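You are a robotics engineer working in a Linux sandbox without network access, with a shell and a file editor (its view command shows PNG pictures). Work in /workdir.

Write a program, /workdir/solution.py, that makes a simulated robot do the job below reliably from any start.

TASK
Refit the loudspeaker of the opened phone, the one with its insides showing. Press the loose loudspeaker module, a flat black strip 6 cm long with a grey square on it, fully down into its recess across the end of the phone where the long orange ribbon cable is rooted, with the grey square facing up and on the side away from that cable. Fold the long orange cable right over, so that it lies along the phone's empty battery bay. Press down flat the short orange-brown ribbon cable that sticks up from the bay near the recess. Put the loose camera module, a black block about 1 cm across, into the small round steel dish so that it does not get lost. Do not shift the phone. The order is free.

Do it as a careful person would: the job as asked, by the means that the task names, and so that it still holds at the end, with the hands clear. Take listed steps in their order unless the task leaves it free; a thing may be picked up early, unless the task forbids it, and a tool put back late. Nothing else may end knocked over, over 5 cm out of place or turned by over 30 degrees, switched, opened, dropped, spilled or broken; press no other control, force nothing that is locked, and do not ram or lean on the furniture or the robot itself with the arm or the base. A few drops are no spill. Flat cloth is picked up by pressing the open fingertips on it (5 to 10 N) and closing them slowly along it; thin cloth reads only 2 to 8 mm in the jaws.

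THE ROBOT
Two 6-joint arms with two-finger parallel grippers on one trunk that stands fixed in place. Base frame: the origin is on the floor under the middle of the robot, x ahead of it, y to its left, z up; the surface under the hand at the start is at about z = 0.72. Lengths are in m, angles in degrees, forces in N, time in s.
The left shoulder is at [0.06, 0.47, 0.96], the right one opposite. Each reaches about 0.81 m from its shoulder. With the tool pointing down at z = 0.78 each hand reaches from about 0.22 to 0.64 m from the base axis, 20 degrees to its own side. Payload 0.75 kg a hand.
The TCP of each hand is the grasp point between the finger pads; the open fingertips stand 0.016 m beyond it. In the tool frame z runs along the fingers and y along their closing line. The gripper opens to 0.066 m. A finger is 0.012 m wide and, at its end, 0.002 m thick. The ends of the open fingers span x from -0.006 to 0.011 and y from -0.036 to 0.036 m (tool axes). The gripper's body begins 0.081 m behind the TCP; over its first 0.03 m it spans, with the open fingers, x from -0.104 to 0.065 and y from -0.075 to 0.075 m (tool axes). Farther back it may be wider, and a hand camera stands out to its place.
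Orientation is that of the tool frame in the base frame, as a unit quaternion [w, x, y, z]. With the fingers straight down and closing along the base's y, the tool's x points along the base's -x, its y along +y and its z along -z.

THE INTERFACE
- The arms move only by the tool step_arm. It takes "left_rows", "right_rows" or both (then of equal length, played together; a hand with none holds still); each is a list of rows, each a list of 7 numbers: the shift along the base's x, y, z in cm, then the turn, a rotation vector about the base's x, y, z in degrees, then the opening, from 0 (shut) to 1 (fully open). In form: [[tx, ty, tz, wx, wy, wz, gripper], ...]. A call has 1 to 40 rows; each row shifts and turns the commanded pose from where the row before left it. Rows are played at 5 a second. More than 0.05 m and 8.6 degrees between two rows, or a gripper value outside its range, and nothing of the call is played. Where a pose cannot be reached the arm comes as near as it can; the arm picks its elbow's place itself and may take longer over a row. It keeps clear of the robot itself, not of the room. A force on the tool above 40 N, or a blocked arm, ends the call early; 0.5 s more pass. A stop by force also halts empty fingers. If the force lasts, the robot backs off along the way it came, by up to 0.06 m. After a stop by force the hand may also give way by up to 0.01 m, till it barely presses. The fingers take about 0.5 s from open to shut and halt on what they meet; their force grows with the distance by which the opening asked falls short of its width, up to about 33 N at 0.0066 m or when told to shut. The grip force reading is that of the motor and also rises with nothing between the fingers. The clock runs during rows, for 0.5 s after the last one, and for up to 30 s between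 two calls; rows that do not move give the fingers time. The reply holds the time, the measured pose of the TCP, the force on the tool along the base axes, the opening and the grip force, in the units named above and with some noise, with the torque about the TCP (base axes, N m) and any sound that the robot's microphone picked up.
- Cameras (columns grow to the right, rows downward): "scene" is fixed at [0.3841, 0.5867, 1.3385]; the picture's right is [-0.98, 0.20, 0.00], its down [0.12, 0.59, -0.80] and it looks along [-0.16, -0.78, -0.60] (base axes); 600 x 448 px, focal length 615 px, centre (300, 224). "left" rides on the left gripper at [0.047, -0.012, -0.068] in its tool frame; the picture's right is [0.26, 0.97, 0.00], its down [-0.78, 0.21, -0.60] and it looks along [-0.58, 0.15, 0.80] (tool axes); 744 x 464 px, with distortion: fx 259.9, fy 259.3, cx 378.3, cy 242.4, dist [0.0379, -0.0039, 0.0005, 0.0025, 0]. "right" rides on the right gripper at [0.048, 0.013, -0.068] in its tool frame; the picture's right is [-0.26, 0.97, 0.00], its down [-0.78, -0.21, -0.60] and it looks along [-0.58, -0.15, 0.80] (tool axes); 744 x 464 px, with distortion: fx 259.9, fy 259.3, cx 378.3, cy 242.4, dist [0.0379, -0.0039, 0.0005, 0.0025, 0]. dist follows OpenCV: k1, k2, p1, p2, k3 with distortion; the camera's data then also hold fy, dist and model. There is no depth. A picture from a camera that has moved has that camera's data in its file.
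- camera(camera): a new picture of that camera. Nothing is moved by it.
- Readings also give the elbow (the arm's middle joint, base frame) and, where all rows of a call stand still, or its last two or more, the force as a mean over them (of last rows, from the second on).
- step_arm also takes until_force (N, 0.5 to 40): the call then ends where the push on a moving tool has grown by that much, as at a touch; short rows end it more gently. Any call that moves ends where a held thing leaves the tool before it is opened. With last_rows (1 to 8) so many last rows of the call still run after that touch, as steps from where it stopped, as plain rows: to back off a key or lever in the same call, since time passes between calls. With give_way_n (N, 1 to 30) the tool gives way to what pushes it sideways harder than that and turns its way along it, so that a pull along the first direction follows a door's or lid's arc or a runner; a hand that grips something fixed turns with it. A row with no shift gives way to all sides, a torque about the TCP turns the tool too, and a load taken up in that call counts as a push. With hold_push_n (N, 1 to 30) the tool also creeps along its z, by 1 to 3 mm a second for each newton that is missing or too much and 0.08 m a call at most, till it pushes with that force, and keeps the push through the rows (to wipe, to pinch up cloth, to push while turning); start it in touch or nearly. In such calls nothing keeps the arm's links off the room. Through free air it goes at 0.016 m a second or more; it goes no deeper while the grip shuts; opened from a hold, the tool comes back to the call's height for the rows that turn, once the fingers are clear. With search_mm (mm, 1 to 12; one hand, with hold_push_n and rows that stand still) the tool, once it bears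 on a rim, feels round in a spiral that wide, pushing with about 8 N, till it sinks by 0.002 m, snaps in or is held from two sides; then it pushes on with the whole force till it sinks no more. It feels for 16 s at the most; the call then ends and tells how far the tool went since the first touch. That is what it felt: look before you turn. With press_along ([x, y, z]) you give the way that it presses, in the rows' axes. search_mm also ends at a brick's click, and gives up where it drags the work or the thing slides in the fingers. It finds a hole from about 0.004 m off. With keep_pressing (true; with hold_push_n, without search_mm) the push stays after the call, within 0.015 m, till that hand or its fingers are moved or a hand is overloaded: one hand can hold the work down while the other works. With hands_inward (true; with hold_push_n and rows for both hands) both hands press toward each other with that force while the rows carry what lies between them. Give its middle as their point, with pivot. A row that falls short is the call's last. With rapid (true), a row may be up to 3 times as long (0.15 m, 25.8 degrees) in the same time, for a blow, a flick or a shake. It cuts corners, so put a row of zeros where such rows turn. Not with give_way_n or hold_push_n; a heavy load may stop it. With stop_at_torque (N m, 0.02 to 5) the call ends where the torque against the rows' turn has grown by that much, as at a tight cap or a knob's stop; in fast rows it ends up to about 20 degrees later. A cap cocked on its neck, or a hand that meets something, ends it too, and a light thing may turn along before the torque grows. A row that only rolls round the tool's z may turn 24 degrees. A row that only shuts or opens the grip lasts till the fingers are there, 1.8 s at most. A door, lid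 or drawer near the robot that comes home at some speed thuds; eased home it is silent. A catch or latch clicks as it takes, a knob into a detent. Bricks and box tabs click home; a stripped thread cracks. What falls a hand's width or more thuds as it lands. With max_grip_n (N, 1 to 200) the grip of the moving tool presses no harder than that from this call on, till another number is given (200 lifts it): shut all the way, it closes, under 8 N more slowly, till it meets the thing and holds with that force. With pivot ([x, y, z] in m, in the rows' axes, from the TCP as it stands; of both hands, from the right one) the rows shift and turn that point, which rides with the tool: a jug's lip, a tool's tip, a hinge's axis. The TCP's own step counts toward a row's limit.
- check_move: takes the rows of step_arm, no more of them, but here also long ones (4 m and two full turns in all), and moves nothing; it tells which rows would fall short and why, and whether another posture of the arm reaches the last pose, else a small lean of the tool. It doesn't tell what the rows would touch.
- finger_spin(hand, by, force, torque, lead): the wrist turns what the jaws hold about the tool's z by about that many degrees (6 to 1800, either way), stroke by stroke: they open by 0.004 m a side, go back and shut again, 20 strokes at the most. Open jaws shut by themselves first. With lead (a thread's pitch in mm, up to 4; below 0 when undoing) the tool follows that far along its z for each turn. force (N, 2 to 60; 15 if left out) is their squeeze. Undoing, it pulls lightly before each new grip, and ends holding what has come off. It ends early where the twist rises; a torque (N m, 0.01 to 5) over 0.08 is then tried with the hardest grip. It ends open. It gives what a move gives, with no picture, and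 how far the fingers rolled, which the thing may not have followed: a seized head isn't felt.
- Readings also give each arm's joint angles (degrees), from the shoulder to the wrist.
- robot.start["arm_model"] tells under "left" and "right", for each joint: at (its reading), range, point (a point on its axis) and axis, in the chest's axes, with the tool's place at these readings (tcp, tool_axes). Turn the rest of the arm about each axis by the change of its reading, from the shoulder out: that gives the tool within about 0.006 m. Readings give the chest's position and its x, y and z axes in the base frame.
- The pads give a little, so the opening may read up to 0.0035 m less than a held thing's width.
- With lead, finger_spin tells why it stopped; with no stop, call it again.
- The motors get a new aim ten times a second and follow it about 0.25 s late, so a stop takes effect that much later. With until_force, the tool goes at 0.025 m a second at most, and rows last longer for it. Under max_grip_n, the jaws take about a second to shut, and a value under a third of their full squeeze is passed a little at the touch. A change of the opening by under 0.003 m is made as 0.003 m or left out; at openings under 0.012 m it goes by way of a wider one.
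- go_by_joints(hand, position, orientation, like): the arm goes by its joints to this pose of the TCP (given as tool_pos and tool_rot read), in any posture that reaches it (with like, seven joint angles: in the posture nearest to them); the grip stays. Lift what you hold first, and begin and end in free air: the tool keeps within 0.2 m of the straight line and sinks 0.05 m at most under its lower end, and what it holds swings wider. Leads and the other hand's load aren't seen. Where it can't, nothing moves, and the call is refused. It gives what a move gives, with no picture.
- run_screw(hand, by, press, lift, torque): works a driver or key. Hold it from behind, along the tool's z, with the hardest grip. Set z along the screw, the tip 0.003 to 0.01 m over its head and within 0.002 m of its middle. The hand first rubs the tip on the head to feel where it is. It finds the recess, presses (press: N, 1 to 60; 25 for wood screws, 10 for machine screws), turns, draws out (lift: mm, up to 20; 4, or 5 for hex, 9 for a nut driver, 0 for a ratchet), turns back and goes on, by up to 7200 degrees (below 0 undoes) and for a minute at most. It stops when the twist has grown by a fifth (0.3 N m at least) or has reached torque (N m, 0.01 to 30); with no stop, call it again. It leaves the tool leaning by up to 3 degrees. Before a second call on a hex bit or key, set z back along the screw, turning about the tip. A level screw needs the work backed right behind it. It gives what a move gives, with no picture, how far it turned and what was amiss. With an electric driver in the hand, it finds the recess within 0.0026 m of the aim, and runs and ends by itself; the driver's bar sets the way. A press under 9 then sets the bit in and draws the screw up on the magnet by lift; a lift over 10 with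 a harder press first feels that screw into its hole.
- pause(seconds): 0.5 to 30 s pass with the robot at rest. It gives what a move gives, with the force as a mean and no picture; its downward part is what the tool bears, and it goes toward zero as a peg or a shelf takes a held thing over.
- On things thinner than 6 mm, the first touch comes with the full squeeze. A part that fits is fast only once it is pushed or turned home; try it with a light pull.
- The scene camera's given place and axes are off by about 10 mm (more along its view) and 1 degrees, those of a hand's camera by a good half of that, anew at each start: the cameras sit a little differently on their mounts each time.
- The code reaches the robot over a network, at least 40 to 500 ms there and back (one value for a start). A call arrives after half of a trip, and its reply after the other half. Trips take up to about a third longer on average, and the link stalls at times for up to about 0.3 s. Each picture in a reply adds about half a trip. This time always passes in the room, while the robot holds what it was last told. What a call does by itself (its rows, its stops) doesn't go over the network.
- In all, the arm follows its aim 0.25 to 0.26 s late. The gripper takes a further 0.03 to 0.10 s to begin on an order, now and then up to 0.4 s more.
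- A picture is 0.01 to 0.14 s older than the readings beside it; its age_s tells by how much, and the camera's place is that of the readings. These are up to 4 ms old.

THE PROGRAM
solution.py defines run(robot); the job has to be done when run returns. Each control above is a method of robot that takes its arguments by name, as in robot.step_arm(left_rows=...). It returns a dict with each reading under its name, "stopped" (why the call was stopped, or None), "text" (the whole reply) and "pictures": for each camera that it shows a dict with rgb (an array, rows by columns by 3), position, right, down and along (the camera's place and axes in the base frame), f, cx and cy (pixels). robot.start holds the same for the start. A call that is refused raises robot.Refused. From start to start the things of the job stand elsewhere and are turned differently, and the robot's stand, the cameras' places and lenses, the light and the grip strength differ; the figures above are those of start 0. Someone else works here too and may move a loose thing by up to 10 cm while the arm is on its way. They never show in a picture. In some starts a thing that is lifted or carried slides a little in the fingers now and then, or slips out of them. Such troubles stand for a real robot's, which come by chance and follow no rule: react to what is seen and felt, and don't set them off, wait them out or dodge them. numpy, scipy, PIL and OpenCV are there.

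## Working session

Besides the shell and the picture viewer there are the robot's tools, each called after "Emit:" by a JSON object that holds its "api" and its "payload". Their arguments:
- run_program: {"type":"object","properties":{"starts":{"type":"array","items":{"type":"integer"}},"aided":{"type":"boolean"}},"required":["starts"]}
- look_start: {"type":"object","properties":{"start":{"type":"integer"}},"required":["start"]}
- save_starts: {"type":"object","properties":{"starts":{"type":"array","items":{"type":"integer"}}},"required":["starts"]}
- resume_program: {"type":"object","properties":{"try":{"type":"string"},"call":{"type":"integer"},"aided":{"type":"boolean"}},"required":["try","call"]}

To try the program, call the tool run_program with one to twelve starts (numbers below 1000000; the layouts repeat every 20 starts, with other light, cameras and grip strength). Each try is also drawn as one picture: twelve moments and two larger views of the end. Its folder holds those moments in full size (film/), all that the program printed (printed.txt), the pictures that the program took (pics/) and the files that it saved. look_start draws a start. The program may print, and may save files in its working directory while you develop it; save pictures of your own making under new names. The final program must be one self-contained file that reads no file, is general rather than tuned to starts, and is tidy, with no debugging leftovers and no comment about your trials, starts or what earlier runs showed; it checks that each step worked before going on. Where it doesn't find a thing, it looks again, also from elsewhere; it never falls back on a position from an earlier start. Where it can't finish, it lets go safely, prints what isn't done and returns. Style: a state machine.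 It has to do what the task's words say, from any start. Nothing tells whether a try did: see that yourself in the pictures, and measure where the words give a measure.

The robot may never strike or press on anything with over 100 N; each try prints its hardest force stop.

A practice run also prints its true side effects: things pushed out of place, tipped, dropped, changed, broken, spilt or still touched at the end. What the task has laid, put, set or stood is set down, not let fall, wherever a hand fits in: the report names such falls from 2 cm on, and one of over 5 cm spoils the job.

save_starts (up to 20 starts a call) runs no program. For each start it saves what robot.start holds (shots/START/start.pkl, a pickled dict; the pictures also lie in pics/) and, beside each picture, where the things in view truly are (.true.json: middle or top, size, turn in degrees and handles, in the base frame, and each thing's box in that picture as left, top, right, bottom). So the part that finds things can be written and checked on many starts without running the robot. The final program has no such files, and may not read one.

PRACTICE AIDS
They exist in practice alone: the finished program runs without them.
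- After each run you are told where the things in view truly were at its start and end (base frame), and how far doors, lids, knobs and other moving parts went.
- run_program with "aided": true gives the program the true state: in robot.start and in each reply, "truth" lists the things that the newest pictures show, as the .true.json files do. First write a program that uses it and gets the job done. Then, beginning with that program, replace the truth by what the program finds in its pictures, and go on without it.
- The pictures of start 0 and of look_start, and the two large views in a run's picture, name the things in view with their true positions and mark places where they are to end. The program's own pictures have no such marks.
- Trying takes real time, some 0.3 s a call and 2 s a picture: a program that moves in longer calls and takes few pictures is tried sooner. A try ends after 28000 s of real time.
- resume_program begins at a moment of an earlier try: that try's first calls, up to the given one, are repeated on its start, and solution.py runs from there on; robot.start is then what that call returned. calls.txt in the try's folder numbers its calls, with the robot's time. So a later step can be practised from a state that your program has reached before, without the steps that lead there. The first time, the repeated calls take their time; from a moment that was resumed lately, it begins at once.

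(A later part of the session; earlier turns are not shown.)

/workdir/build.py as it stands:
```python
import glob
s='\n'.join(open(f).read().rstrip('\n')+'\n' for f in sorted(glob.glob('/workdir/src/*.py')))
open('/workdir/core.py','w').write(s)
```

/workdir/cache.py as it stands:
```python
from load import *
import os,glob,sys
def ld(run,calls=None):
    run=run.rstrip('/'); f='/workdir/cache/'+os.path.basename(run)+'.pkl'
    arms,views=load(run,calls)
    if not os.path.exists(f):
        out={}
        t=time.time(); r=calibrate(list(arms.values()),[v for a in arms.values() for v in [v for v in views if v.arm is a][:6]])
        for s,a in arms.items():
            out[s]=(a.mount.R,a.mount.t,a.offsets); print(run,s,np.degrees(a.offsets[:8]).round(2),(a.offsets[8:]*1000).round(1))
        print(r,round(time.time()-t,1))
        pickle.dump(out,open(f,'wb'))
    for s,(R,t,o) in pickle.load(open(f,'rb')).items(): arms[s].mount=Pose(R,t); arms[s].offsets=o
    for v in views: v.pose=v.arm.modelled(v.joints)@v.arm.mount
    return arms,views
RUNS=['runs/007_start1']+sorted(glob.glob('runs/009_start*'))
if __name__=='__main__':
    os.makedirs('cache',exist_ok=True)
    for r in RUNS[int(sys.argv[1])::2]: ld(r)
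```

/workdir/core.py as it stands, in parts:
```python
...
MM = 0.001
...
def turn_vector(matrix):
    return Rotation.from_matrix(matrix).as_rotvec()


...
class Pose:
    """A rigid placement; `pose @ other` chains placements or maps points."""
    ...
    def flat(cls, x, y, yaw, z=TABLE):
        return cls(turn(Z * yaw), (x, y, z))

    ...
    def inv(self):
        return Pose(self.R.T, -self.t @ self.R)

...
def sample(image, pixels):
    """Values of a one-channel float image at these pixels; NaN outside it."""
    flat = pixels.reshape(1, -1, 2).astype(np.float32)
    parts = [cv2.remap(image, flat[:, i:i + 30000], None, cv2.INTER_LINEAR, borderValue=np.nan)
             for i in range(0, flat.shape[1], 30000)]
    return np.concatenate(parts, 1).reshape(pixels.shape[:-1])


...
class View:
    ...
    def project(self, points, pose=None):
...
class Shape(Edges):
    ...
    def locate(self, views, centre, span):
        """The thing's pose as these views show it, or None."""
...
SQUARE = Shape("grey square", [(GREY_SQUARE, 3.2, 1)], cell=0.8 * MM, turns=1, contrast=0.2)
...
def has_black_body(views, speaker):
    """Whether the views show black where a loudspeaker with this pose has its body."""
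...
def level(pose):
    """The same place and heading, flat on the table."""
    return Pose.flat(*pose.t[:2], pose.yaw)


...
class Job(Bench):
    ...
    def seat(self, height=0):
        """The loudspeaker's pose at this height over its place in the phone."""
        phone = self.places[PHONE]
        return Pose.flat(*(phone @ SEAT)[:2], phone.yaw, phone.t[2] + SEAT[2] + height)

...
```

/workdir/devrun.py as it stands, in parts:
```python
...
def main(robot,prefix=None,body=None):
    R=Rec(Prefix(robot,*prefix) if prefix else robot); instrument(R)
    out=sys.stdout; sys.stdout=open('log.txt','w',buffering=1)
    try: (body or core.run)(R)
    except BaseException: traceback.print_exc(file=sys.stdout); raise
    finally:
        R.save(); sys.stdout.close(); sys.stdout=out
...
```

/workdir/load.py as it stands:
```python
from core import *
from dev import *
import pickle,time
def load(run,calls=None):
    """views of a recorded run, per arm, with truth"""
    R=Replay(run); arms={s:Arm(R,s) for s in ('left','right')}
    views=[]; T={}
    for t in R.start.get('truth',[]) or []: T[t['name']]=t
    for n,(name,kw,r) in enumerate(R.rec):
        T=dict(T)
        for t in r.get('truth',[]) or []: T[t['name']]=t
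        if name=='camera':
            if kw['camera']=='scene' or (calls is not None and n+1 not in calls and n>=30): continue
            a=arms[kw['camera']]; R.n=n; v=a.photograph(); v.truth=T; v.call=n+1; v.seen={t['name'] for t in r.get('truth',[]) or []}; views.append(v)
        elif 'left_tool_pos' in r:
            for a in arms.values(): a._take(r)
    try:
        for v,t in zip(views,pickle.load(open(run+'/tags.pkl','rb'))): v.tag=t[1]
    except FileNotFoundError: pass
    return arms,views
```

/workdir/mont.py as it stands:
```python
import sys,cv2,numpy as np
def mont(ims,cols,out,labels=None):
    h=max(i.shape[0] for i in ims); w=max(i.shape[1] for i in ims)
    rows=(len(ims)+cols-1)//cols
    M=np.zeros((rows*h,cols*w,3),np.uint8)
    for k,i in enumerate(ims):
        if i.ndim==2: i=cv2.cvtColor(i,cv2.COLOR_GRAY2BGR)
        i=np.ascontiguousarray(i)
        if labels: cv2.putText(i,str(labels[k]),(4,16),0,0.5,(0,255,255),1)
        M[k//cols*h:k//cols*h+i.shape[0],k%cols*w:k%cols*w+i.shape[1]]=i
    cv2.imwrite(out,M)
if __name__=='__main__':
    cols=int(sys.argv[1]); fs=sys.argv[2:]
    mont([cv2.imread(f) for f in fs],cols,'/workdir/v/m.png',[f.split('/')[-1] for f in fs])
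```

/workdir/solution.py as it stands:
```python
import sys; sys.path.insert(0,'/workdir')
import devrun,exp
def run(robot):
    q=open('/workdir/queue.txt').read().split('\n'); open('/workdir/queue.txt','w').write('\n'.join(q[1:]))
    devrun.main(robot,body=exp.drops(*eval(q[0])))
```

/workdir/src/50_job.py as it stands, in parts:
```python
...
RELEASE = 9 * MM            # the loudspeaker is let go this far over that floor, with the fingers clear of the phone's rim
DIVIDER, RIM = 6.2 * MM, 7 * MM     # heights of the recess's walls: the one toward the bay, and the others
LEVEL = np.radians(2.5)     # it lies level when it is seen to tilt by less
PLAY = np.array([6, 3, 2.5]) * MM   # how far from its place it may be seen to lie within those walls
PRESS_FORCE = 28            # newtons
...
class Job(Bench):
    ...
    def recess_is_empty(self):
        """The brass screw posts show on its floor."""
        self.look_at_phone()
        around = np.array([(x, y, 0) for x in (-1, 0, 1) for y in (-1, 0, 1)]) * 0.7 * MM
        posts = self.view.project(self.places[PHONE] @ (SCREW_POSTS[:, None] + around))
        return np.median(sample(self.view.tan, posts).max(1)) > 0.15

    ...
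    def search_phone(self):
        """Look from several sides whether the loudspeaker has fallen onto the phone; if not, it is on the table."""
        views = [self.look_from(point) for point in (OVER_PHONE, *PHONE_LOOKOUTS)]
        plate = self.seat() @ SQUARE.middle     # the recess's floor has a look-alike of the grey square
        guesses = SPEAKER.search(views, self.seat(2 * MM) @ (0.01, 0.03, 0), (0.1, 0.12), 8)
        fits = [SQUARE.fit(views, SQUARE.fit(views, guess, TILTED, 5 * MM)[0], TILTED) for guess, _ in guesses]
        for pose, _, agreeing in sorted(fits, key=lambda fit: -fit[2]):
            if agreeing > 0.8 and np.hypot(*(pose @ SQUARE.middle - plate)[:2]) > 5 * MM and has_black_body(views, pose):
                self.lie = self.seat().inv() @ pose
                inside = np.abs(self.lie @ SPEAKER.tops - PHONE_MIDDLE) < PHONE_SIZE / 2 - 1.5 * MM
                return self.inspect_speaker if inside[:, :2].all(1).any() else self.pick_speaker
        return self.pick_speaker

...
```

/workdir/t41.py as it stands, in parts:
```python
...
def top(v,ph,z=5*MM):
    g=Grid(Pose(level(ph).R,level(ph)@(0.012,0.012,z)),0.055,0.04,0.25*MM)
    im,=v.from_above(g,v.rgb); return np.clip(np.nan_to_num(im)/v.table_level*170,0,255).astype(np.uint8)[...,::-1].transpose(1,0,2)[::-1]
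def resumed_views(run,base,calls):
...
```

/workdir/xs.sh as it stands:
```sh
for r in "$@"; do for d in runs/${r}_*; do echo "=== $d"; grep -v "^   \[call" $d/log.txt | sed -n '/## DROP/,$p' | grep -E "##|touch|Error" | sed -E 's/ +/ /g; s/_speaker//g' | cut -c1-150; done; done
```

```bash
cd /workdir; sed -n '/## DROP/,$p' runs/034_start51/log.txt | cut -c1-200 | head -60; cat lg.py; cat t41.py
```

```text
## DROP 0 0 5 9
[47]   fit loudspeaker [-0.1 -0.7 -0.4] [-0.5  0.1  0. ] 0.88 0.94
   [call 48 truth] spk=(0.345, -0.076, 0.751, -87.0, 1)
   [call 49 truth] spk=(0.341, -0.082, 0.745, -87.0, 0)
   [call 50 truth] spk=(0.341, -0.081, 0.746, -87.0, 0)
[51]   phone [338.  -76.9 719.7] -1.6
   [call 52 truth] spk=(0.341, -0.077, 0.733, -86.0, 1)
   [call 53 truth] spk=(0.342, -0.077, 0.733, -86.0, 1)
   [call 54 truth] spk=(0.342, -0.077, 0.733, -87.0, 1)
   [call 55 truth] spk=(0.343, -0.079, 0.733, -87.0, 0)
   [call 56 truth] spk=(0.343, -0.078, 0.733, -86.0, 1)
   [call 57 truth] spk=(0.343, -0.078, 0.733, -87.0, 1)
   [call 61 truth] spk=(0.342, -0.079, 0.733, -87.0, 0)
   [call 63 truth] spk=(0.342, -0.077, 0.733, -86.0, 1)
   [call 64 truth] spk=(0.342, -0.078, 0.733, -87.0, 1)
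   [call 66 truth] spk=(0.342, -0.078, 0.733, -87.0, 0)
   [call 69 truth] spk=(0.342, -0.078, 0.728, -87.0, 4)
[70]   released
[70] == check_speaker t=346
[70]   plan ('right', [(-2, 5)])
[73]   spot phone [337.6 -77.1 719.4] -1.7
[73]   empty False
[73] == inspect_speaker t=358
[73]   plan ('right', [(88, 5), (88, 5)])
[75]   spot phone [337.8 -77.7 719.6] -1.7
[77]   phone [337.8 -77.2 720.1] -1.6
[77]   fit grey square [-0.3  0.   3.8] [-4.7  1.1  4.5] 1.0 0.99
[77]   fit grey square [-0.4  4.   3.7] [-4.7  1.2  4.5] 1.0 0.99
[77]   fit grey square [3.7 0.1 3.8] [-4.6  1.2  4.5] 1.0 0.99
[77]   fit grey square [3.6 4.1 3.7] [-4.8  1.2  4.5] 1.0 0.99
[77]   LIE [-0.3  0.   3.8] [-4.7  1.1  4.5]
## -> push_speaker [-0.3  0.   3.8] [-4.7  1.1  4.5] TRUE [0. 0. 6.] yaw 5.0 tilt 4 seat [0.342, -0.078, 0.722] -92.0
[77] == push_speaker t=371
[77]   plan ('right', [(-2, 5), (-2, 5)])
[80]   spot phone [337.4 -77.4 719.5] -1.7
[84]   phone [337.2 -76.5 720. ] -1.6
[89]   touch [-0.5 -1.3 -0.6] [-3.4 -5.9  3.9]
   [call 90 truth] spk=(0.342, -0.074, 0.724, -92.0, 0) seat=(0.342, -0.074, 0.722, -92.0, None)
## after push_speaker TRUE [0. 0. 2.] yaw 0.0 tilt 0 seat [0.342, -0.074, 0.722] -92.0
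[92] == check_speaker t=405
[92]   plan ('right', [(-2, 5)])
[94]   locate phone 1 (array([337.3, -73.7, 719.4]), np.float64(-2.0))
[94]   spot phone [337.3 -73.7 719.4] -2.3
[94]   empty False
[94] == inspect_speaker t=407
[94]   plan ('right', [(88, 5), (88, 5)])
[96]   spot phone [337.7 -73.7 719.4] -2.3
[98]   phone [337.8 -73.4 720.1] -2.3
[98]   fit grey square [-0.1  0.5  0.3] [ 0.3  0.5 -0.3] 1.0 1.0
[98]   fit grey square [-0.3  4.5  0.2] [ 0.2  0.6 -0.3] 1.0 1.0
[98]   fit grey square [ 0.1 -3.5  0.3] [ 0.4  0.5 -0.2] 1.0 1.0
[98]   fit grey square [3.9 0.6 0.2] [ 0.3  0.6 -0.3] 1.0 1.0
[98]   fit grey square [ 4.1 -3.3  0.4] [ 0.4  0.3 -0.1] 1.0 1.0
[98]   fit grey square [-4.1  0.3  0.3] [ 0.4  0.5 -0.3] 1.0 1.0
[98]   LIE [-0.1  0.5  0.3] [ 0.3  0.5 -0.3]
## -> press_speaker [-0.1  0.5  0.3] [ 0.3  0.5 -0.3] TRUE [0. 0. 2.] yaw 0.0 tilt 0 seat [0.342, -0.074, 0.722] -92.0
import pickle,sys,numpy as np
np.set_printoptions(suppress=True,linewidth=200)
run=sys.argv[1]; a,b=int(sys.argv[2]),int(sys.argv[3])
d=pickle.load(open(f'runs/{run}/rec.pkl','rb'))
for i,(n,kw,r) in enumerate(d['log'],1):
    if not a<=i<=b: continue
    if n=='camera': print(i,'camera',kw); continue
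    side='left' if 'left_rows' in kw or kw.get('hand')=='left' else 'right'
    print(i,n,side,len(kw.get(side+'_rows',[])),'t',r['time_s'],np.round(np.array(r[side+'_tool_pos'])*1000,1),r[side+'_joint angles'],r[side+'_ft_force'],r[side+'_gripper_width'],r[side+'_grip_force'],r['stopped'] or '')
from cache import *
from mont import mont
import exp,devrun
def top(v,ph,z=5*MM):
    g=Grid(Pose(level(ph).R,level(ph)@(0.012,0.012,z)),0.055,0.04,0.25*MM)
    im,=v.from_above(g,v.rgb); return np.clip(np.nan_to_num(im)/v.table_level*170,0,255).astype(np.uint8)[...,::-1].transpose(1,0,2)[::-1]
def resumed_views(run,base,calls):
    arms,views=ld('runs/'+base,[]); ph=PHONE.locate(views[:12],BENCH,BENCH_SPAN)
    R=Replay('runs/'+run); out={}
    for a in arms.values(): a.robot=R
    for n,(name,kw,r) in enumerate(R.rec):
        if name=='camera':
            if n+1 in calls: R.n=n; out[n+1]=arms[kw['camera']].photograph()
        else:
            for a in arms.values(): a._take(r)
    return ph,out
if __name__=='__main__':
    ph,V=resumed_views('025_start43','023_start43',{40,93,121,126,127,128})
    print(V.keys())
    ims=[top(v,ph) for v in V.values()]
    a,vs=ld('runs/023_start43',{155,146,153+2,135,137}); ims+=[top(v,ph) for v in vs[12:]][:2]
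    mont(ims,3,'v/m.png')
```

```bash
cd /workdir; cat cache.py; cat > t44.py <<'E'
from t41 import *
ph,V=resumed_views('033_start43','023_start43',{43,45,47,49,51})
print(V.keys())
ph=PHONE.fit([V[43]],level(ph),LYING)[0]
around = np.array([(x, y, 0) for x in (-1, 0, 1) for y in (-1, 0, 1)]) * 0.7 * MM
for k,v in V.items():
    print(k,sample(v.tan,v.project(ph@(SCREW_POSTS[:,None]+around))).max(1).round(2))
ims=[top(v,ph) for v in V.values()]
mont(ims,3,'v/m.png')
E
python3 t44.py
```

```text
from load import *
import os,glob,sys
def ld(run,calls=None):
    run=run.rstrip('/'); f='/workdir/cache/'+os.path.basename(run)+'.pkl'
    arms,views=load(run,calls)
    if not os.path.exists(f):
        out={}
        t=time.time(); r=calibrate(list(arms.values()),[v for a in arms.values() for v in [v for v in views if v.arm is a][:6]])
        for s,a in arms.items():
            out[s]=(a.mount.R,a.mount.t,a.offsets); print(run,s,np.degrees(a.offsets[:8]).round(2),(a.offsets[8:]*1000).round(1))
        print(r,round(time.time()-t,1))
        pickle.dump(out,open(f,'wb'))
    for s,(R,t,o) in pickle.load(open(f,'rb')).items(): arms[s].mount=Pose(R,t); arms[s].offsets=o
    for v in views: v.pose=v.arm.modelled(v.joints)@v.arm.mount
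    return arms,views
RUNS=['runs/007_start1']+sorted(glob.glob('runs/009_start*'))
if __name__=='__main__':
    os.makedirs('cache',exist_ok=True)
    for r in RUNS[int(sys.argv[1])::2]: ld(r)
dict_keys([43, 45, 47, 49, 51])
43 [ 0.06  0.35  0.25 -0.01]
45 [ 0.08  0.36  0.25 -0.02]
47 [ 0.1   0.24  0.22 -0.03]
49 [ 0.08 -0.    0.   -0.04]
51 [ 0.11  0.14  0.17 -0.03]
```

View /workdir/v/m.png

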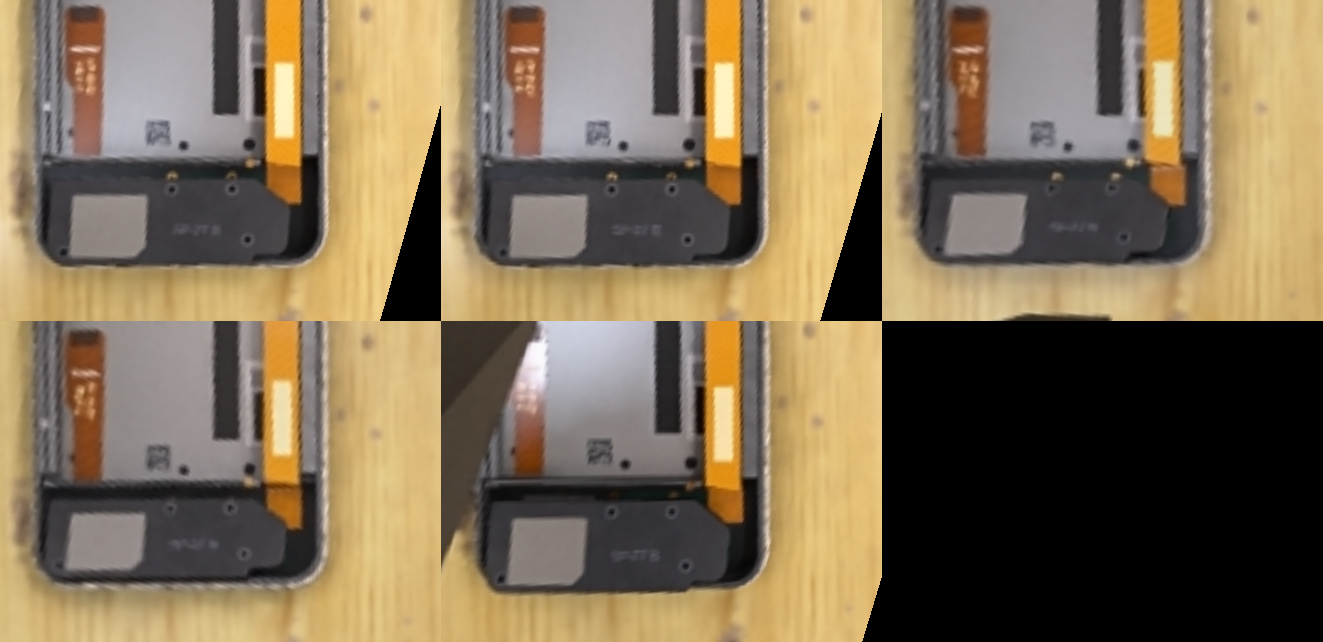

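```bash
cd /workdir; cat load.py; cat t43.py; grep -n "angle\|== check" runs/023_start43/log.txt | head -20
```

```text
from core import *
from dev import *
import pickle,time
def load(run,calls=None):
    """views of a recorded run, per arm, with truth"""
    R=Replay(run); arms={s:Arm(R,s) for s in ('left','right')}
    views=[]; T={}
    for t in R.start.get('truth',[]) or []: T[t['name']]=t
    for n,(name,kw,r) in enumerate(R.rec):
        T=dict(T)
        for t in r.get('truth',[]) or []: T[t['name']]=t
        if name=='camera':
            if kw['camera']=='scene' or (calls is not None and n+1 not in calls and n>=30): continue
            a=arms[kw['camera']]; R.n=n; v=a.photograph(); v.truth=T; v.call=n+1; v.seen={t['name'] for t in r.get('truth',[]) or []}; views.append(v)
        elif 'left_tool_pos' in r:
            for a in arms.values(): a._take(r)
    try:
        for v,t in zip(views,pickle.load(open(run+'/tags.pkl','rb'))): v.tag=t[1]
    except FileNotFoundError: pass
    return arms,views
from t41 import *
import re
r1=lambda a:np.round(np.asarray(a)*1000,1)
cases=[]
for run in ('025_start43','026_start43','027_start43','028_start43'):
    L=open(f'runs/{run}/log.txt').read(); rec=pickle.load(open(f'runs/{run}/rec.pkl','rb'))['log']
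    cams=[i+1 for i,c in enumerate(rec) if c[0]=='camera']; del rec
    pat=r'\[(\d+)\] == search_phone' if run[:3]!='025' else r'\[(\d+)\] == check_speaker'
    seen=set(); gs=[]
    for m in re.finditer(pat,L):
        t=re.search(r'TRUE (\[[^\]]*\] yaw \S+ tilt \d+) seat \[0\.3[34]\d*, -0.128',L[m.end():m.end()+6000])
        if not t or t[1] in seen or (run[:3]=='025' and len(gs)>2) or (run[:3]=='027' and gs): continue
        seen.add(t[1]); gs.append(([c for c in cams if c>int(m[1])][:4],t[1]))
    ph,V=resumed_views(run,'023_start43',{c for g,_ in gs for c in g})
    for g,t in gs:
        views=[V[c] for c in g]; p=PHONE.fit(views[:1],level(ph),LYING,4*MM)[0]
        seat=Pose.flat(*(p@SEAT)[:2],p.yaw,p.t[2]+SEAT[2])
        print(run[:3],t)
        for k,(guess,sc) in enumerate(SPEAKER.search(views,seat.moved(Z*2*MM)@(0.01,0.03,0),(0.1,0.12),8)):
            out=[]
            for mode in range(1):
                pose=guess if mode==0 else SPEAKER.fit(views,guess,TILTED,4*MM)[0]
                pose=SQUARE.fit(views,pose,TILTED,5*MM)[0]
                pose,_,a=SQUARE.fit(views,pose,TILTED); l=seat.inv()@pose
                if a>0.8: out.append(f'm{mode} {a:.2f} {has_black_body(views,pose)} {r1(l.t)} {np.degrees(turn_vector(l.R)).round()}')
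            if out: print(f'    {k} {sc:.2f}',' | '.join(out))
    del V
7:[29] == check_long_cable t=57
11:[33]   angle long cable 121.0 0.78
17:[40] == check_long_cable t=101
21:[44]   angle long cable 70.0 0.79
29:[58] == check_long_cable t=131
33:[62]   angle long cable 0.0 0.85
34:[62] == check_short_cable t=135
38:[66]   angle short cable 53.0 0.79
46:[77] == check_short_cable t=161
50:[81]   angle short cable 5.0 0.81
51:[81] == check_module t=165
71:[99] == check_module t=206
76:[104] == check_speaker t=225
102:[133] == check_speaker t=276
119:[153] == check_speaker t=330
130:[159] == check_long_cable t=344
134:[164]   angle long cable 0.0 0.85
135:[164] == check_short_cable t=359
139:[168]   angle short cable 6.0 0.81
140:[168] == check_module t=364
```

```bash
cd /workdir; cat > t45.py <<'E'
from t41 import *
import re
r1=lambda a:np.round(np.asarray(a)*1000,1)
around = np.array([(x, y, 0) for x in (-1, 0, 1) for y in (-1, 0, 1)]) * 0.7 * MM
for run in sorted(glob.glob('runs/023_start*'))+sorted(glob.glob('runs/022_start*'))[:4]:
    L=open(run+'/log.txt').read()
    m=[int(x) for x in re.findall(r'\[(\d+)\]   angle short',L)]
    if len(m)<2: continue
    rec=pickle.load(open(run+'/rec.pkl','rb'))['log']; cams=[i+1 for i,c in enumerate(rec) if c[0]=='camera']; del rec
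    g1=[c for c in cams if c<=m[1]][-2:]; g0=[c for c in cams if c<=m[0]][-2:]; g2=[c for c in cams if c<=m[-1]][-2:]
    arms,views=ld(run,set(g0+g1+g2)); ph=PHONE.locate(views[:12],BENCH,BENCH_SPAN); V={v.call:v for v in views}
    for name,g in (('empty',g1),('full',g2)):
        vs=[V[c] for c in g]; p=PHONE.fit(vs[:1],level(ph),LYING,4*MM)[0]; seat=Pose.flat(*(p@SEAT)[:2],p.yaw,p.t[2]+SEAT[2])
        pose=SQUARE.fit(vs,seat,TILTED,5*MM)[0]; pose,_,a=SQUARE.fit(vs,pose,TILTED); l=seat.inv()@pose
        print(run[5:],name,sample(vs[0].tan,vs[0].project(p@(SCREW_POSTS[:,None]+around))).max(1).round(2),round(a,2),has_black_body(vs,pose),r1(seat.inv()@pose@SQUARE.middle-SQUARE.middle),np.degrees(turn_vector(l.R)).round())
E
python3 t45.py 2>&1 | grep -v "^runs/\|^None"
```

```text
023_start41 empty [0.68 0.66 0.6  0.59] 0.95 True [ 0.6  2.4 -2.3] [ 1.  2. -0.]
023_start41 full [-0.01 -0.02  0.02 -0.03] 1.0 True [ 1.1 -0.3  1.1] [-1.  1.  0.]
023_start42 empty [0.58 0.64 0.58 0.58] 0.94 True [ 0.7  2.4 -2.2] [-2.  4. -0.]
023_start42 full [-0.03 -0.04 -0.03 -0.07] 0.99 True [0.7 0.8 1.2] [-7.  4. -1.]
023_start43 empty [0.59 0.68 0.49 0.68] 0.97 True [ 0.6  2.3 -2.2] [ 3.  1. -1.]
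023_start43 full [-0.04 -0.06 -0.03 -0.04] 1.0 True [0.4 0.9 1.2] [ 1. -0. -0.]
023_start47 empty [0.65 0.65 0.6  0.54] 0.95 True [ 0.6  2.5 -2.5] [ 0.  3. -0.]
023_start47 full [-0.19 -0.18 -0.15 -0.18] 0.99 True [0.6 1.1 1.6] [-4.  1. -0.]
023_start50 empty [0.98 0.99 0.68 0.74] 0.97 True [ 0.7  2.5 -1.9] [ 2.  3. -0.]
023_start50 full [ 0.08 -0.03 -0.05 -0.06] 1.0 True [0.3 0.6 1.7] [-3.  1.  0.]
023_start51 empty [1.   0.98 0.65 0.66] 0.95 True [ 0.6  2.3 -2.3] [ 3.  2. -0.]
023_start51 full [-0.12 -0.14 -0.14 -0.17] 1.0 True [0.4 1.  1.2] [-1.  0.  0.]
022_start40 empty [0.61 0.65 0.64 0.7 ] 0.95 True [ 0.1  2.  -2.5] [ 2.  0. -0.]
022_start40 full [0.02 0.   0.02 0.03] 1.0 True [ 0.2 -0.3  1. ] [ 1.  1. -0.]
022_start41 empty [0.56 0.72 0.55 0.54] 0.95 True [ 0.4  2.  -3.1] [ 0.  3. -0.]
022_start41 full [0.07 0.06 0.03 0.05] 1.0 True [0.6 0.1 1.7] [-2.  2.  1.]
022_start42 empty [0.6  0.68 0.53 0.61] 0.93 True [ 0.4  2.2 -3.2] [-2.  5. -0.]
022_start42 full [ 0.7  -0.06 -0.04  0.18] 0.25 False [-1.1  2.3  0.5] [ 4. -3. -5.]
022_start43 empty [0.55 0.61 0.46 0.49] 0.95 True [ 0.5  2.4 -2.8] [ 4.  1. -0.]
022_start43 full [-0.04 -0.05 -0.04 -0.05] 1.0 True [0.6 1.2 1.7] [ 1. -0. -0.]
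```

```bash
cd /workdir; grep -h "LIE" runs/02[1-3]*/log.txt | sed -E 's/.*LIE//' | tr -s ' ' | paste - - 
```

```text
 [ 0. -0.1 0.4] [ 0. -0.7 0.1]	 [ 0. -0.1 0.4] [-0.1 -0.7 0.1]
 [ 0.2 -0.2 -0.5] [0.2 0. 0.1]	 [ 0.1 -0.1 0.2] [ 0. 0.2 -0.4]
 [0.1 0. 0.6] [ 0.4 0.3 -0.5]	 [ 0.3 -0.1 -0. ] [ 0. 0.1 -0.4]
 [-0.4 0.3 -0.7] [-0.2 0.1 -0.4]	 [-0.3 0.4 -0.5] [ 0.3 0. -0.3]
 [-0.3 0.4 -0.3] [ 0.2 -0. -0.3]	 [-0.1 0.3 0.3] [ 0. -0.5 0.3]
 [ 0.1 -0.2 0. ] [0.1 0.4 0.1]	 [ 0.1 -0.2 0.2] [ 0.1 0.4 -0.1]
 [-0.1 0.5 0.2] [0. 0.2 0.1]	 [ 0.2 -0.5 0.4] [-0.1 -0. 0. ]
 [ 0.6 -0.2 1.1] [-0.3 -0.3 -0.1]	 [-0. 0.9 0.8] [-0.2 -0.5 -0.3]
 [0.6 1.2 1.7] [ 0.5 -0.3 -0.7]	 [0.6 0.7 1.3] [-0.3 0.2 1.1]
 [-0. 0.3 0.6] [-0.2 0.3 1. ]	 [0. 0.3 0.8] [-0.3 0.2 0.9]
 [-0.1 0.3 0.6] [-0.1 0.6 0.9]	 [-0. 0.4 0.6] [-0.2 0.7 0.8]
 [-0.4 0.5 1.5] [-1. 1. -0.6]	 [-0.3 1.3 1.4] [-1.1 1. -0.6]
 [ 0.1 -0.2 1.8] [-1.2 -0.6 0.2]	 [-0. 0.3 2.1] [-0.2 0. -0.5]
 [ 0.1 -0.1 1.4] [-1.3 0.5 -0.6]	 [ 0.1 -0.1 1.7] [-1. 0.3 -1. ]
 [0.1 0.1 1.8] [-0.2 -0.2 0.2]	 [-0.1 0.1 -1.1] [-0.1 0.2 -0.1]
 [ 0.1 0.4 -0.8] [-0.2 0.1 0. ]	 [ 0.1 0.5 -0.8] [-0.1 0.1 -0. ]
 [0.1 0.2 0. ] [-0.6 0.3 0.2]	 [0.1 0.4 0.4] [-0.2 -0.5 0.3]
 [0.1 0.4 0.5] [-0.3 -0.6 0.3]	 [-0.1 -0.1 0.6] [ 0. -0.1 -0.2]
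 [-0.1 -0. 0.7] [-0.6 -0.8 0.2]	 [ 0.1 -0.1 0.2] [ 0.4 -0.2 0.1]
 [-0. 0.1 0.1] [-0.5 0.7 -0.7]	 [0. 0.1 0.4] [-0.5 0.6 -0.5]
 [0. 0.1 0.4] [-0.3 0.5 -0.6]	 [ 0.2 -0.5 0.5] [-0.6 -0.7 0.3]
 [ 0.3 -0.6 0.3] [-0.8 -0.2 0. ]	 [ 0.2 -0.6 0.4] [-0.7 -0.2 -0. ]
 [ 0.1 -0.2 0.8] [-0.1 0.1 0. ]	 [ 0.5 -0.7 0.6] [-0.3 -0.1 0. ]
 [ 1.1 -0.4 1.7] [-0.1 -0.5 -0.2]	 [-0.1 0.7 1.8] [-0.8 0.2 -1. ]
 [0. 0.4 1.8] [-1.3 0.5 -1.3]	 [0.1 0.4 1.7] [-0.4 0.6 -1.3]
 [ 0. 0.2 -0.8] [-0. 0.1 -0.1]	 [-0. 0.2 -0.8] [-0.3 0.1 -0.2]
 [ 0.1 0.3 -0.4] [ 0. -0.4 -0. ]	 [0.2 0.1 0.4] [-0.1 -0.5 -0.3]
 [0. 0.2 0.3] [-0.1 0.2 -0.6]	 [0.1 0.1 0.2] [-0.5 0.2 -0.3]
 [-0.1 0. 0.5] [-1.1 0.2 0.1]	 [-0.1 0.1 0.7] [-0.6 0.1 -0.2]
 [-0.1 0.1 0.8] [-0.7 -0. -0.1]	 [ 0. 0.4 -0.1] [-0. 0.6 -0.1]
 [0.1 0.6 0. ] [0.1 0.4 0. ]	 [0.2 0.6 0.2] [0.2 0.3 0.1]
```

```bash
cd /workdir; python3 - <<'E'
p='src/50_job.py'; s=open(p).read()
s=s.replace("DIVIDER, RIM = 6.2 * MM, 7 * MM     #","DIVIDER, RIM = 6.4 * MM, 7.6 * MM   #")
s=s.replace("PLAY = np.array([6, 3, 2.5]) * MM   #","PLAY = np.array([6, 3, 3]) * MM     #")
s=s.replace("return np.median(sample(self.view.tan, posts).max(1)) > 0.15","return (sample(self.view.tan, posts).max(1) > 0.25).sum() >= 3")
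s=s.replace('''        plate = self.seat() @ SQUARE.middle     # the recess's floor has a look-alike of the grey square
''','')
s=s.replace('''            if agreeing > 0.8 and np.hypot(*(pose @ SQUARE.middle - plate)[:2]) > 5 * MM and has_black_body(views, pose):
''','''            off = self.seat().inv() @ pose @ SQUARE.middle - SQUARE.middle
            plate = np.hypot(*off[:2]) < 5 * MM and off[2] < -0.7 * MM      # a look-alike on the recess's floor
            if agreeing > 0.8 and not plate and has_black_body(views, pose):
''')
open(p,'w').write(s)
E
python3 build.py; cat > queue.txt <<'E'
'023_start43',[(0,-2.5,0,9)],False
'023_start51',[(0,0,5,9)],False
'023_start42',[(0,-2,-2,9)],False
E
```

```text
(no output)
```

Emit:
{"api": "resume_program", "payload": {"try": "023_start43", "call": 104, "aided": true}}

```text
start 43: the program ran to its end; ended at 471 s after 126 calls; force stops 0; side effects: none; picture: runs/037_start43/film.png
truly, at the start (base frame, m): old loudspeaker module middle [0.487, -0.05, 0.722], turned -90.0 degrees; phone speaker seat top [0.342, -0.128, 0.722], turned -92.0 degrees; wide orange flat cable middle [0.375, -0.125, 0.742], turned to 60.0 degrees (shut 0.0, open 180.0); short brown flat cable middle [0.321, -0.102, 0.738], turned to 52.0 degrees (shut 0.0, open 100.0); front camera module middle [0.532, -0.003, 0.722], turned -30.0 degrees; steel screw dish middle [0.523, -0.245, 0.728], turned -177.0 degrees; wide cable plug middle [0.389, -0.162, 0.791], turned to -11.0 degrees (shut -25.0, open 1.0); wide cable middle middle [0.382, -0.142, 0.768], turned to -7.1 degrees (shut -25.0, open 1.0); old phone battery pull tab middle [0.436, -0.244, 0.722], turned to -9.0 degrees (shut -9.0, open 180.0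); old phone battery middle [0.408, -0.216, 0.722], turned -136.0 degrees; old phone battery lead middle [0.43, -0.165, 0.723], turned to -0.1 degrees (shut -10.0, open 170.0); perforated tweezer leaf middle [0.341, 0.107, 0.726], turned to 1.7 degrees (shut 0.0, open 2.0); fine tweezers middle [0.343, 0.075, 0.724], turned 1.0 degrees; fine tweezer leaf middle [0.335, 0.068, 0.724], turned to 8.2 degrees (shut 0.0, open 8.0); precision screwdriver middle [0.389, 0.094, 0.726], turned -37.0 degrees; perforated tweezers middle [0.333, 0.112, 0.723], turned 147.0 degrees
truly, at the end (base frame, m): old loudspeaker module middle [0.343, -0.127, 0.724], turned -92.0 degrees; phone speaker seat top [0.342, -0.128, 0.722], turned -92.0 degrees; wide orange flat cable middle [0.371, -0.099, 0.727], turned to 180.0 degrees (shut 0.0, open 180.0); short brown flat cable middle [0.321, -0.094, 0.723], turned to -0.0 degrees (shut 0.0, open 100.0); front camera module middle [0.523, -0.243, 0.726], turned -32.0 degrees; steel screw dish middle [0.523, -0.245, 0.728], turned -177.0 degrees; old blue toothbrush middle [0.347, 0.204, 0.727], turned -90.0 degrees; old phone battery pull tab middle [0.436, -0.244, 0.722], turned to -9.0 degrees (shut -9.0, open 180.0); brackets drawer middle [0.549, -0.433, 0.788], slid to 0.0 (shut 0.0, open 0.105); old phone battery middle [0.408, -0.216, 0.722], turned -136.0 degrees; stickers box middle [0.523, 0.242, 0.754], turned -45.0 degrees; amber heat tape roll middle [0.483, 0.208, 0.74], turned -90.0 degrees; clear parts tub middle [0.51, 0.198, 0.75], turned -46.0 degrees; blue solder wick spool middle [0.524, 0.242, 0.73], turned -90.0 degrees; wipes box middle [0.552, 0.205, 0.761], turned -47.0 degrees; solder paste box middle [0.478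, 0.163, 0.738], turned -115.0 degrees
truly, parts that move: wide orange flat cable turns from 0 (shut) to 180 (open) degrees: 60 at the start, 60 to 180 on the way, 180 at the end; short brown flat cable turns from 0 (shut) to 100 (open) degrees: 52 at the start, -0 to 52 on the way, -0 at the end; wide cable plug turns from -25 (shut) to 1 (open) degrees: -11 at the start, -11 to -3.3 on the way, -3.3 at the end; wide cable middle turns from -25 (shut) to 1 (open) degrees: -7.1 at the start, -7.1 to 1 on the way, 1 at the end; old phone battery pull tab turns from -9 (shut) to 180 (open) degrees: -9 at the start, -9 to -9 on the way, -9 at the end; old phone battery lead turns from -10 (shut) to 170 (open) degrees: -0.1 at the start, -0.1 to -0.1 on the way, -0.1 at the end; perforated tweezer leaf turns from 0 (shut) to 2 (open) degrees: 1.7 at the start, 1.7 to 1.7 on the way, 1.7 at the end; fine tweezer leaf turns from 0 (shut) to 8 (open) degrees: 8.2 at the start, 8.2 to 8.2 on the way, 8.2 at the end
```

Emit:
{"api": "resume_program", "payload": {"try": "023_start51", "call": 114, "aided": true}}

```text
start 51: the program ran to its end; ended at 413 s after 82 calls; force stops 0; side effects: none; picture: runs/038_start51/film.png
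truly, at the start (base frame, m): old loudspeaker module middle [0.487, 0.0, 0.722], turned -90.0 degrees; phone speaker seat top [0.342, -0.078, 0.722], turned -92.0 degrees; wide orange flat cable middle [0.375, -0.075, 0.742], turned to 60.0 degrees (shut 0.0, open 180.0); short brown flat cable middle [0.321, -0.052, 0.738], turned to 52.0 degrees (shut 0.0, open 100.0); front camera module middle [0.473, 0.073, 0.722], turned 47.0 degrees; steel screw dish middle [0.589, -0.099, 0.728], turned 161.0 degrees; wide cable plug middle [0.389, -0.111, 0.791], turned to -11.0 degrees (shut -25.0, open 1.0); ports drawer middle [0.549, -0.383, 0.839], slid to 0.0 (shut 0.0, open 0.105); wide cable middle middle [0.382, -0.092, 0.768], turned to -7.1 degrees (shut -25.0, open 1.0); old phone battery pull tab middle [0.436, -0.194, 0.722], turned to -9.0 degrees (shut -9.0, open 180.0); fine tweezer leaf middle [0.335, 0.118, 0.724], turned to 8.2 degrees (shut 0.0, open 8.0); fine tweezers middle [0.343, 0.125, 0.724], turned 1.0 degrees; old phone battery middle [0.408, -0.166, 0.722], turned -136.0 degrees; perforated tweezer leaf middle [0.341, 0.157, 0.726], turned to 1.7 degrees (shut 0.0, open 2.0); precision screwdriver middle [0.388, 0.144, 0.726], turned -37.0 degrees; perforated tweezers middle [0.333, 0.162, 0.723], turned 147.0 degrees
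truly, at the end (base frame, m): old loudspeaker module middle [0.342, -0.078, 0.724], turned -91.0 degrees; phone speaker seat top [0.342, -0.078, 0.722], turned -92.0 degrees; wide orange flat cable middle [0.371, -0.049, 0.727], turned to 180.0 degrees (shut 0.0, open 180.0); short brown flat cable middle [0.321, -0.044, 0.723], turned to -0.0 degrees (shut 0.0, open 100.0); front camera module middle [0.588, -0.101, 0.726], turned 59.0 degrees; steel screw dish middle [0.589, -0.099, 0.728], turned 161.0 degrees; ports drawer middle [0.549, -0.383, 0.839], slid to 0.0 (shut 0.0, open 0.105); brackets drawer middle [0.549, -0.383, 0.788], slid to 0.0 (shut 0.0, open 0.105); old blue toothbrush middle [0.347, 0.254, 0.727], turned -90.0 degrees; stickers box middle [0.523, 0.293, 0.754], turned -45.0 degrees; small parts cabinet middle [0.545, -0.47, 0.798], turned 90.0 degrees; black pry card middle [0.439, 0.233, 0.72], turned -90.0 degrees; clear parts tub middle [0.51, 0.248, 0.75], turned -46.0 degrees; wipes box middle [0.552, 0.255, 0.761], turned -47.0 degrees; ribbed pry tool middle [0.351, 0.185, 0.724], turned 171.0 degrees; old phone battery pull tab middle [0.436, -0.194, 0.722], turned to -9.0 degrees (shut -9.0, open 180.0)
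truly, parts that move: wide orange flat cable turns from 0 (shut) to 180 (open) degrees: 60 at the start, 60 to 180 on the way, 180 at the end; short brown flat cable turns from 0 (shut) to 100 (open) degrees: 52 at the start, -0 to 52 on the way, -0 at the end; wide cable plug turns from -25 (shut) to 1 (open) degrees: -11 at the start, -11 to -3.3 on the way, -3.3 at the end; ports drawer slides from 0 (shut) to 105 (open) mm: 0 at the start, 0 to 0 on the way, 0 at the end; wide cable middle turns from -25 (shut) to 1 (open) degrees: -7.1 at the start, -7.1 to 1 on the way, 1 at the end; old phone battery pull tab turns from -9 (shut) to 180 (open) degrees: -9 at the start, -9 to -9 on the way, -9 at the end; fine tweezer leaf turns from 0 (shut) to 8 (open) degrees: 8.2 at the start, 8.2 to 8.2 on the way, 8.2 at the end; perforated tweezer leaf turns from 0 (shut) to 2 (open) degrees: 1.7 at the start, 1.7 to 1.7 on the way, 1.7 at the end
```

Emit:
{"api": "resume_program", "payload": {"try": "023_start42", "call": 140, "aided": true}}

```text
start 42: the program ran to its end; ended at 453 s after 63 calls; force stops 0; side effects: none; picture: runs/039_start42/film.png
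truly, at the start (base frame, m): old loudspeaker module middle [0.537, 0.1, 0.722], turned -90.0 degrees; phone speaker seat top [0.392, 0.022, 0.722], turned -92.0 degrees; wide orange flat cable middle [0.425, 0.025, 0.742], turned to 60.0 degrees (shut 0.0, open 180.0); short brown flat cable middle [0.371, 0.048, 0.738], turned to 52.0 degrees (shut 0.0, open 100.0); front camera module middle [0.556, 0.137, 0.722], turned 135.0 degrees; steel screw dish middle [0.544, -0.03, 0.728], turned 0.0 degrees; wide cable plug middle [0.439, -0.011, 0.791], turned to -11.0 degrees (shut -25.0, open 1.0); wide cable middle middle [0.432, 0.008, 0.768], turned to -7.1 degrees (shut -25.0, open 1.0); old phone battery middle [0.458, -0.066, 0.722], turned -136.0 degrees; old phone battery pull tab middle [0.486, -0.094, 0.722], turned to -9.0 degrees (shut -9.0, open 180.0); fine tweezers middle [0.393, 0.225, 0.724], turned 1.0 degrees; fine tweezer leaf middle [0.385, 0.218, 0.724], turned to 8.2 degrees (shut 0.0, open 8.0); perforated tweezer leaf middle [0.391, 0.257, 0.726], turned to 1.7 degrees (shut 0.0, open 2.0); perforated tweezers middle [0.383, 0.262, 0.723], turned 147.0 degrees; old phone battery lead middle [0.48, -0.015, 0.723], turned to -0.1 degrees (shut -10.0, open 170.0); ribbed pry tool middle [0.401, 0.285, 0.724], turned 171.0 degrees
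truly, at the end (base frame, m): old loudspeaker module middle [0.392, 0.021, 0.724], turned -91.0 degrees; phone speaker seat top [0.392, 0.022, 0.722], turned -92.0 degrees; wide orange flat cable middle [0.421, 0.051, 0.727], turned to 180.0 degrees (shut 0.0, open 180.0); short brown flat cable middle [0.371, 0.056, 0.723], turned to -0.0 degrees (shut 0.0, open 100.0); front camera module middle [0.544, -0.031, 0.726], turned 120.0 degrees; steel screw dish middle [0.545, -0.031, 0.728], turned 0.0 degrees; old blue toothbrush middle [0.397, 0.354, 0.727], turned -90.0 degrees; ribbed pry tool middle [0.401, 0.285, 0.724], turned 171.0 degrees; perforated tweezer leaf middle [0.391, 0.257, 0.726], turned to 1.7 degrees (shut 0.0, open 2.0); perforated tweezers middle [0.383, 0.262, 0.723], turned 147.0 degrees; small parts cabinet middle [0.595, -0.37, 0.798], turned 90.0 degrees; fine tweezers middle [0.393, 0.225, 0.724], turned 1.0 degrees; fine tweezer leaf middle [0.385, 0.218, 0.724], turned to 8.2 degrees (shut 0.0, open 8.0); navy tin lid middle [0.499, 0.333, 0.736], turned -90.0 degrees; precision screwdriver middle [0.438, 0.244, 0.726], turned -37.0 degrees; sim eject pin middle [0.467, 0.256, 0.72], turned -90.0 degrees
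truly, parts that move: wide orange flat cable turns from 0 (shut) to 180 (open) degrees: 60 at the start, 60 to 180 on the way, 180 at the end; short brown flat cable turns from 0 (shut) to 100 (open) degrees: 52 at the start, -0 to 52 on the way, -0 at the end; wide cable plug turns from -25 (shut) to 1 (open) degrees: -11 at the start, -11 to -3.3 on the way, -3.3 at the end; wide cable middle turns from -25 (shut) to 1 (open) degrees: -7.1 at the start, -7.1 to 1 on the way, 1 at the end; old phone battery pull tab turns from -9 (shut) to 180 (open) degrees: -9 at the start, -9 to -9 on the way, -9 at the end; fine tweezer leaf turns from 0 (shut) to 8 (open) degrees: 8.2 at the start, 8.2 to 8.2 on the way, 8.2 at the end; perforated tweezer leaf turns from 0 (shut) to 2 (open) degrees: 1.7 at the start, 1.7 to 1.7 on the way, 1.7 at the end; old phone battery lead turns from -10 (shut) to 170 (open) degrees: -0.1 at the start, -0.1 to -0.1 on the way, -0.1 at the end
```

```bash
cd /workdir; bash xs.sh 037 038 039
```

```text
=== runs/037_start43
## DROP 0 -2.5 0 9
## -> push [-0.1 -2.1 1.7] [-13.6 0.7 -0.2] TRUE [ 0.1 -2. 5. ] yaw 0.0 tilt 14 seat [0.342, -0.128, 0.722] -92.0
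[83] touch [-2.9 -2.4 -0.8] [-2.3 -4.6 3.3]
[94] touch [0.3 0.7 0.3] [1.8 3.7 4. ]
## after push TRUE [ 0.1 -2. 4. ] yaw 0.0 tilt 14 seat [0.342, -0.128, 0.722] -92.0
## -> push [-0.1 -1.8 1.8] [-13.6 0.1 -0.2] TRUE [ 0.1 -2. 4. ] yaw 0.0 tilt 14 seat [0.342, -0.128, 0.722] -92.0
[115] touch [-2.5 -1.2 0.2] [1. 1.4 5.2]
## after push TRUE [1. 1. 2.] yaw 0.0 tilt 0 seat [0.342, -0.128, 0.722] -92.0
## -> press [ 0.1 1. -0.4] [ 0.1 -0.3 -0.8] TRUE [1. 1. 2.] yaw 0.0 tilt 0 seat [0.342, -0.128, 0.722] -92.0
=== runs/038_start51
## DROP 0 0 5 9
## -> push [0.1 0.4 4.4] [-2.8 0.7 4.7] TRUE [1. 0. 6.] yaw 5.0 tilt 2 seat [0.342, -0.078, 0.722] -92.0
[61] touch [-2. -2.9 -1.6] [-3.9 -7.3 4.1]
[71] touch [-0.6 -1.4 -0.5] [-2.9 -5. 3.7]
## after push TRUE [0. 0. 2.] yaw 1.0 tilt 0 seat [0.342, -0.078, 0.722] -92.0
## -> press [-0.1 0. -0.4] [-0.3 0.9 0.2] TRUE [0. 0. 2.] yaw 1.0 tilt 0 seat [0.342, -0.078, 0.722] -92.0
=== runs/039_start42
## DROP 0 -2 -2 9
## -> press [-0.9 -0.4 0.9] [-1.2 1.1 -0.4] TRUE [ 0. -1. 2.] yaw 1.0 tilt 0 seat [0.392, 0.022, 0.722] -92.0
```

```bash
cd /workdir; cp solution.py sol_exp.py; cat > sol_dev.py <<'E'
import sys; sys.path.insert(0,'/workdir')
import devrun
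def run(robot):
    devrun.main(robot)
E
cp sol_dev.py solution.py
```

```text
(no output)
```

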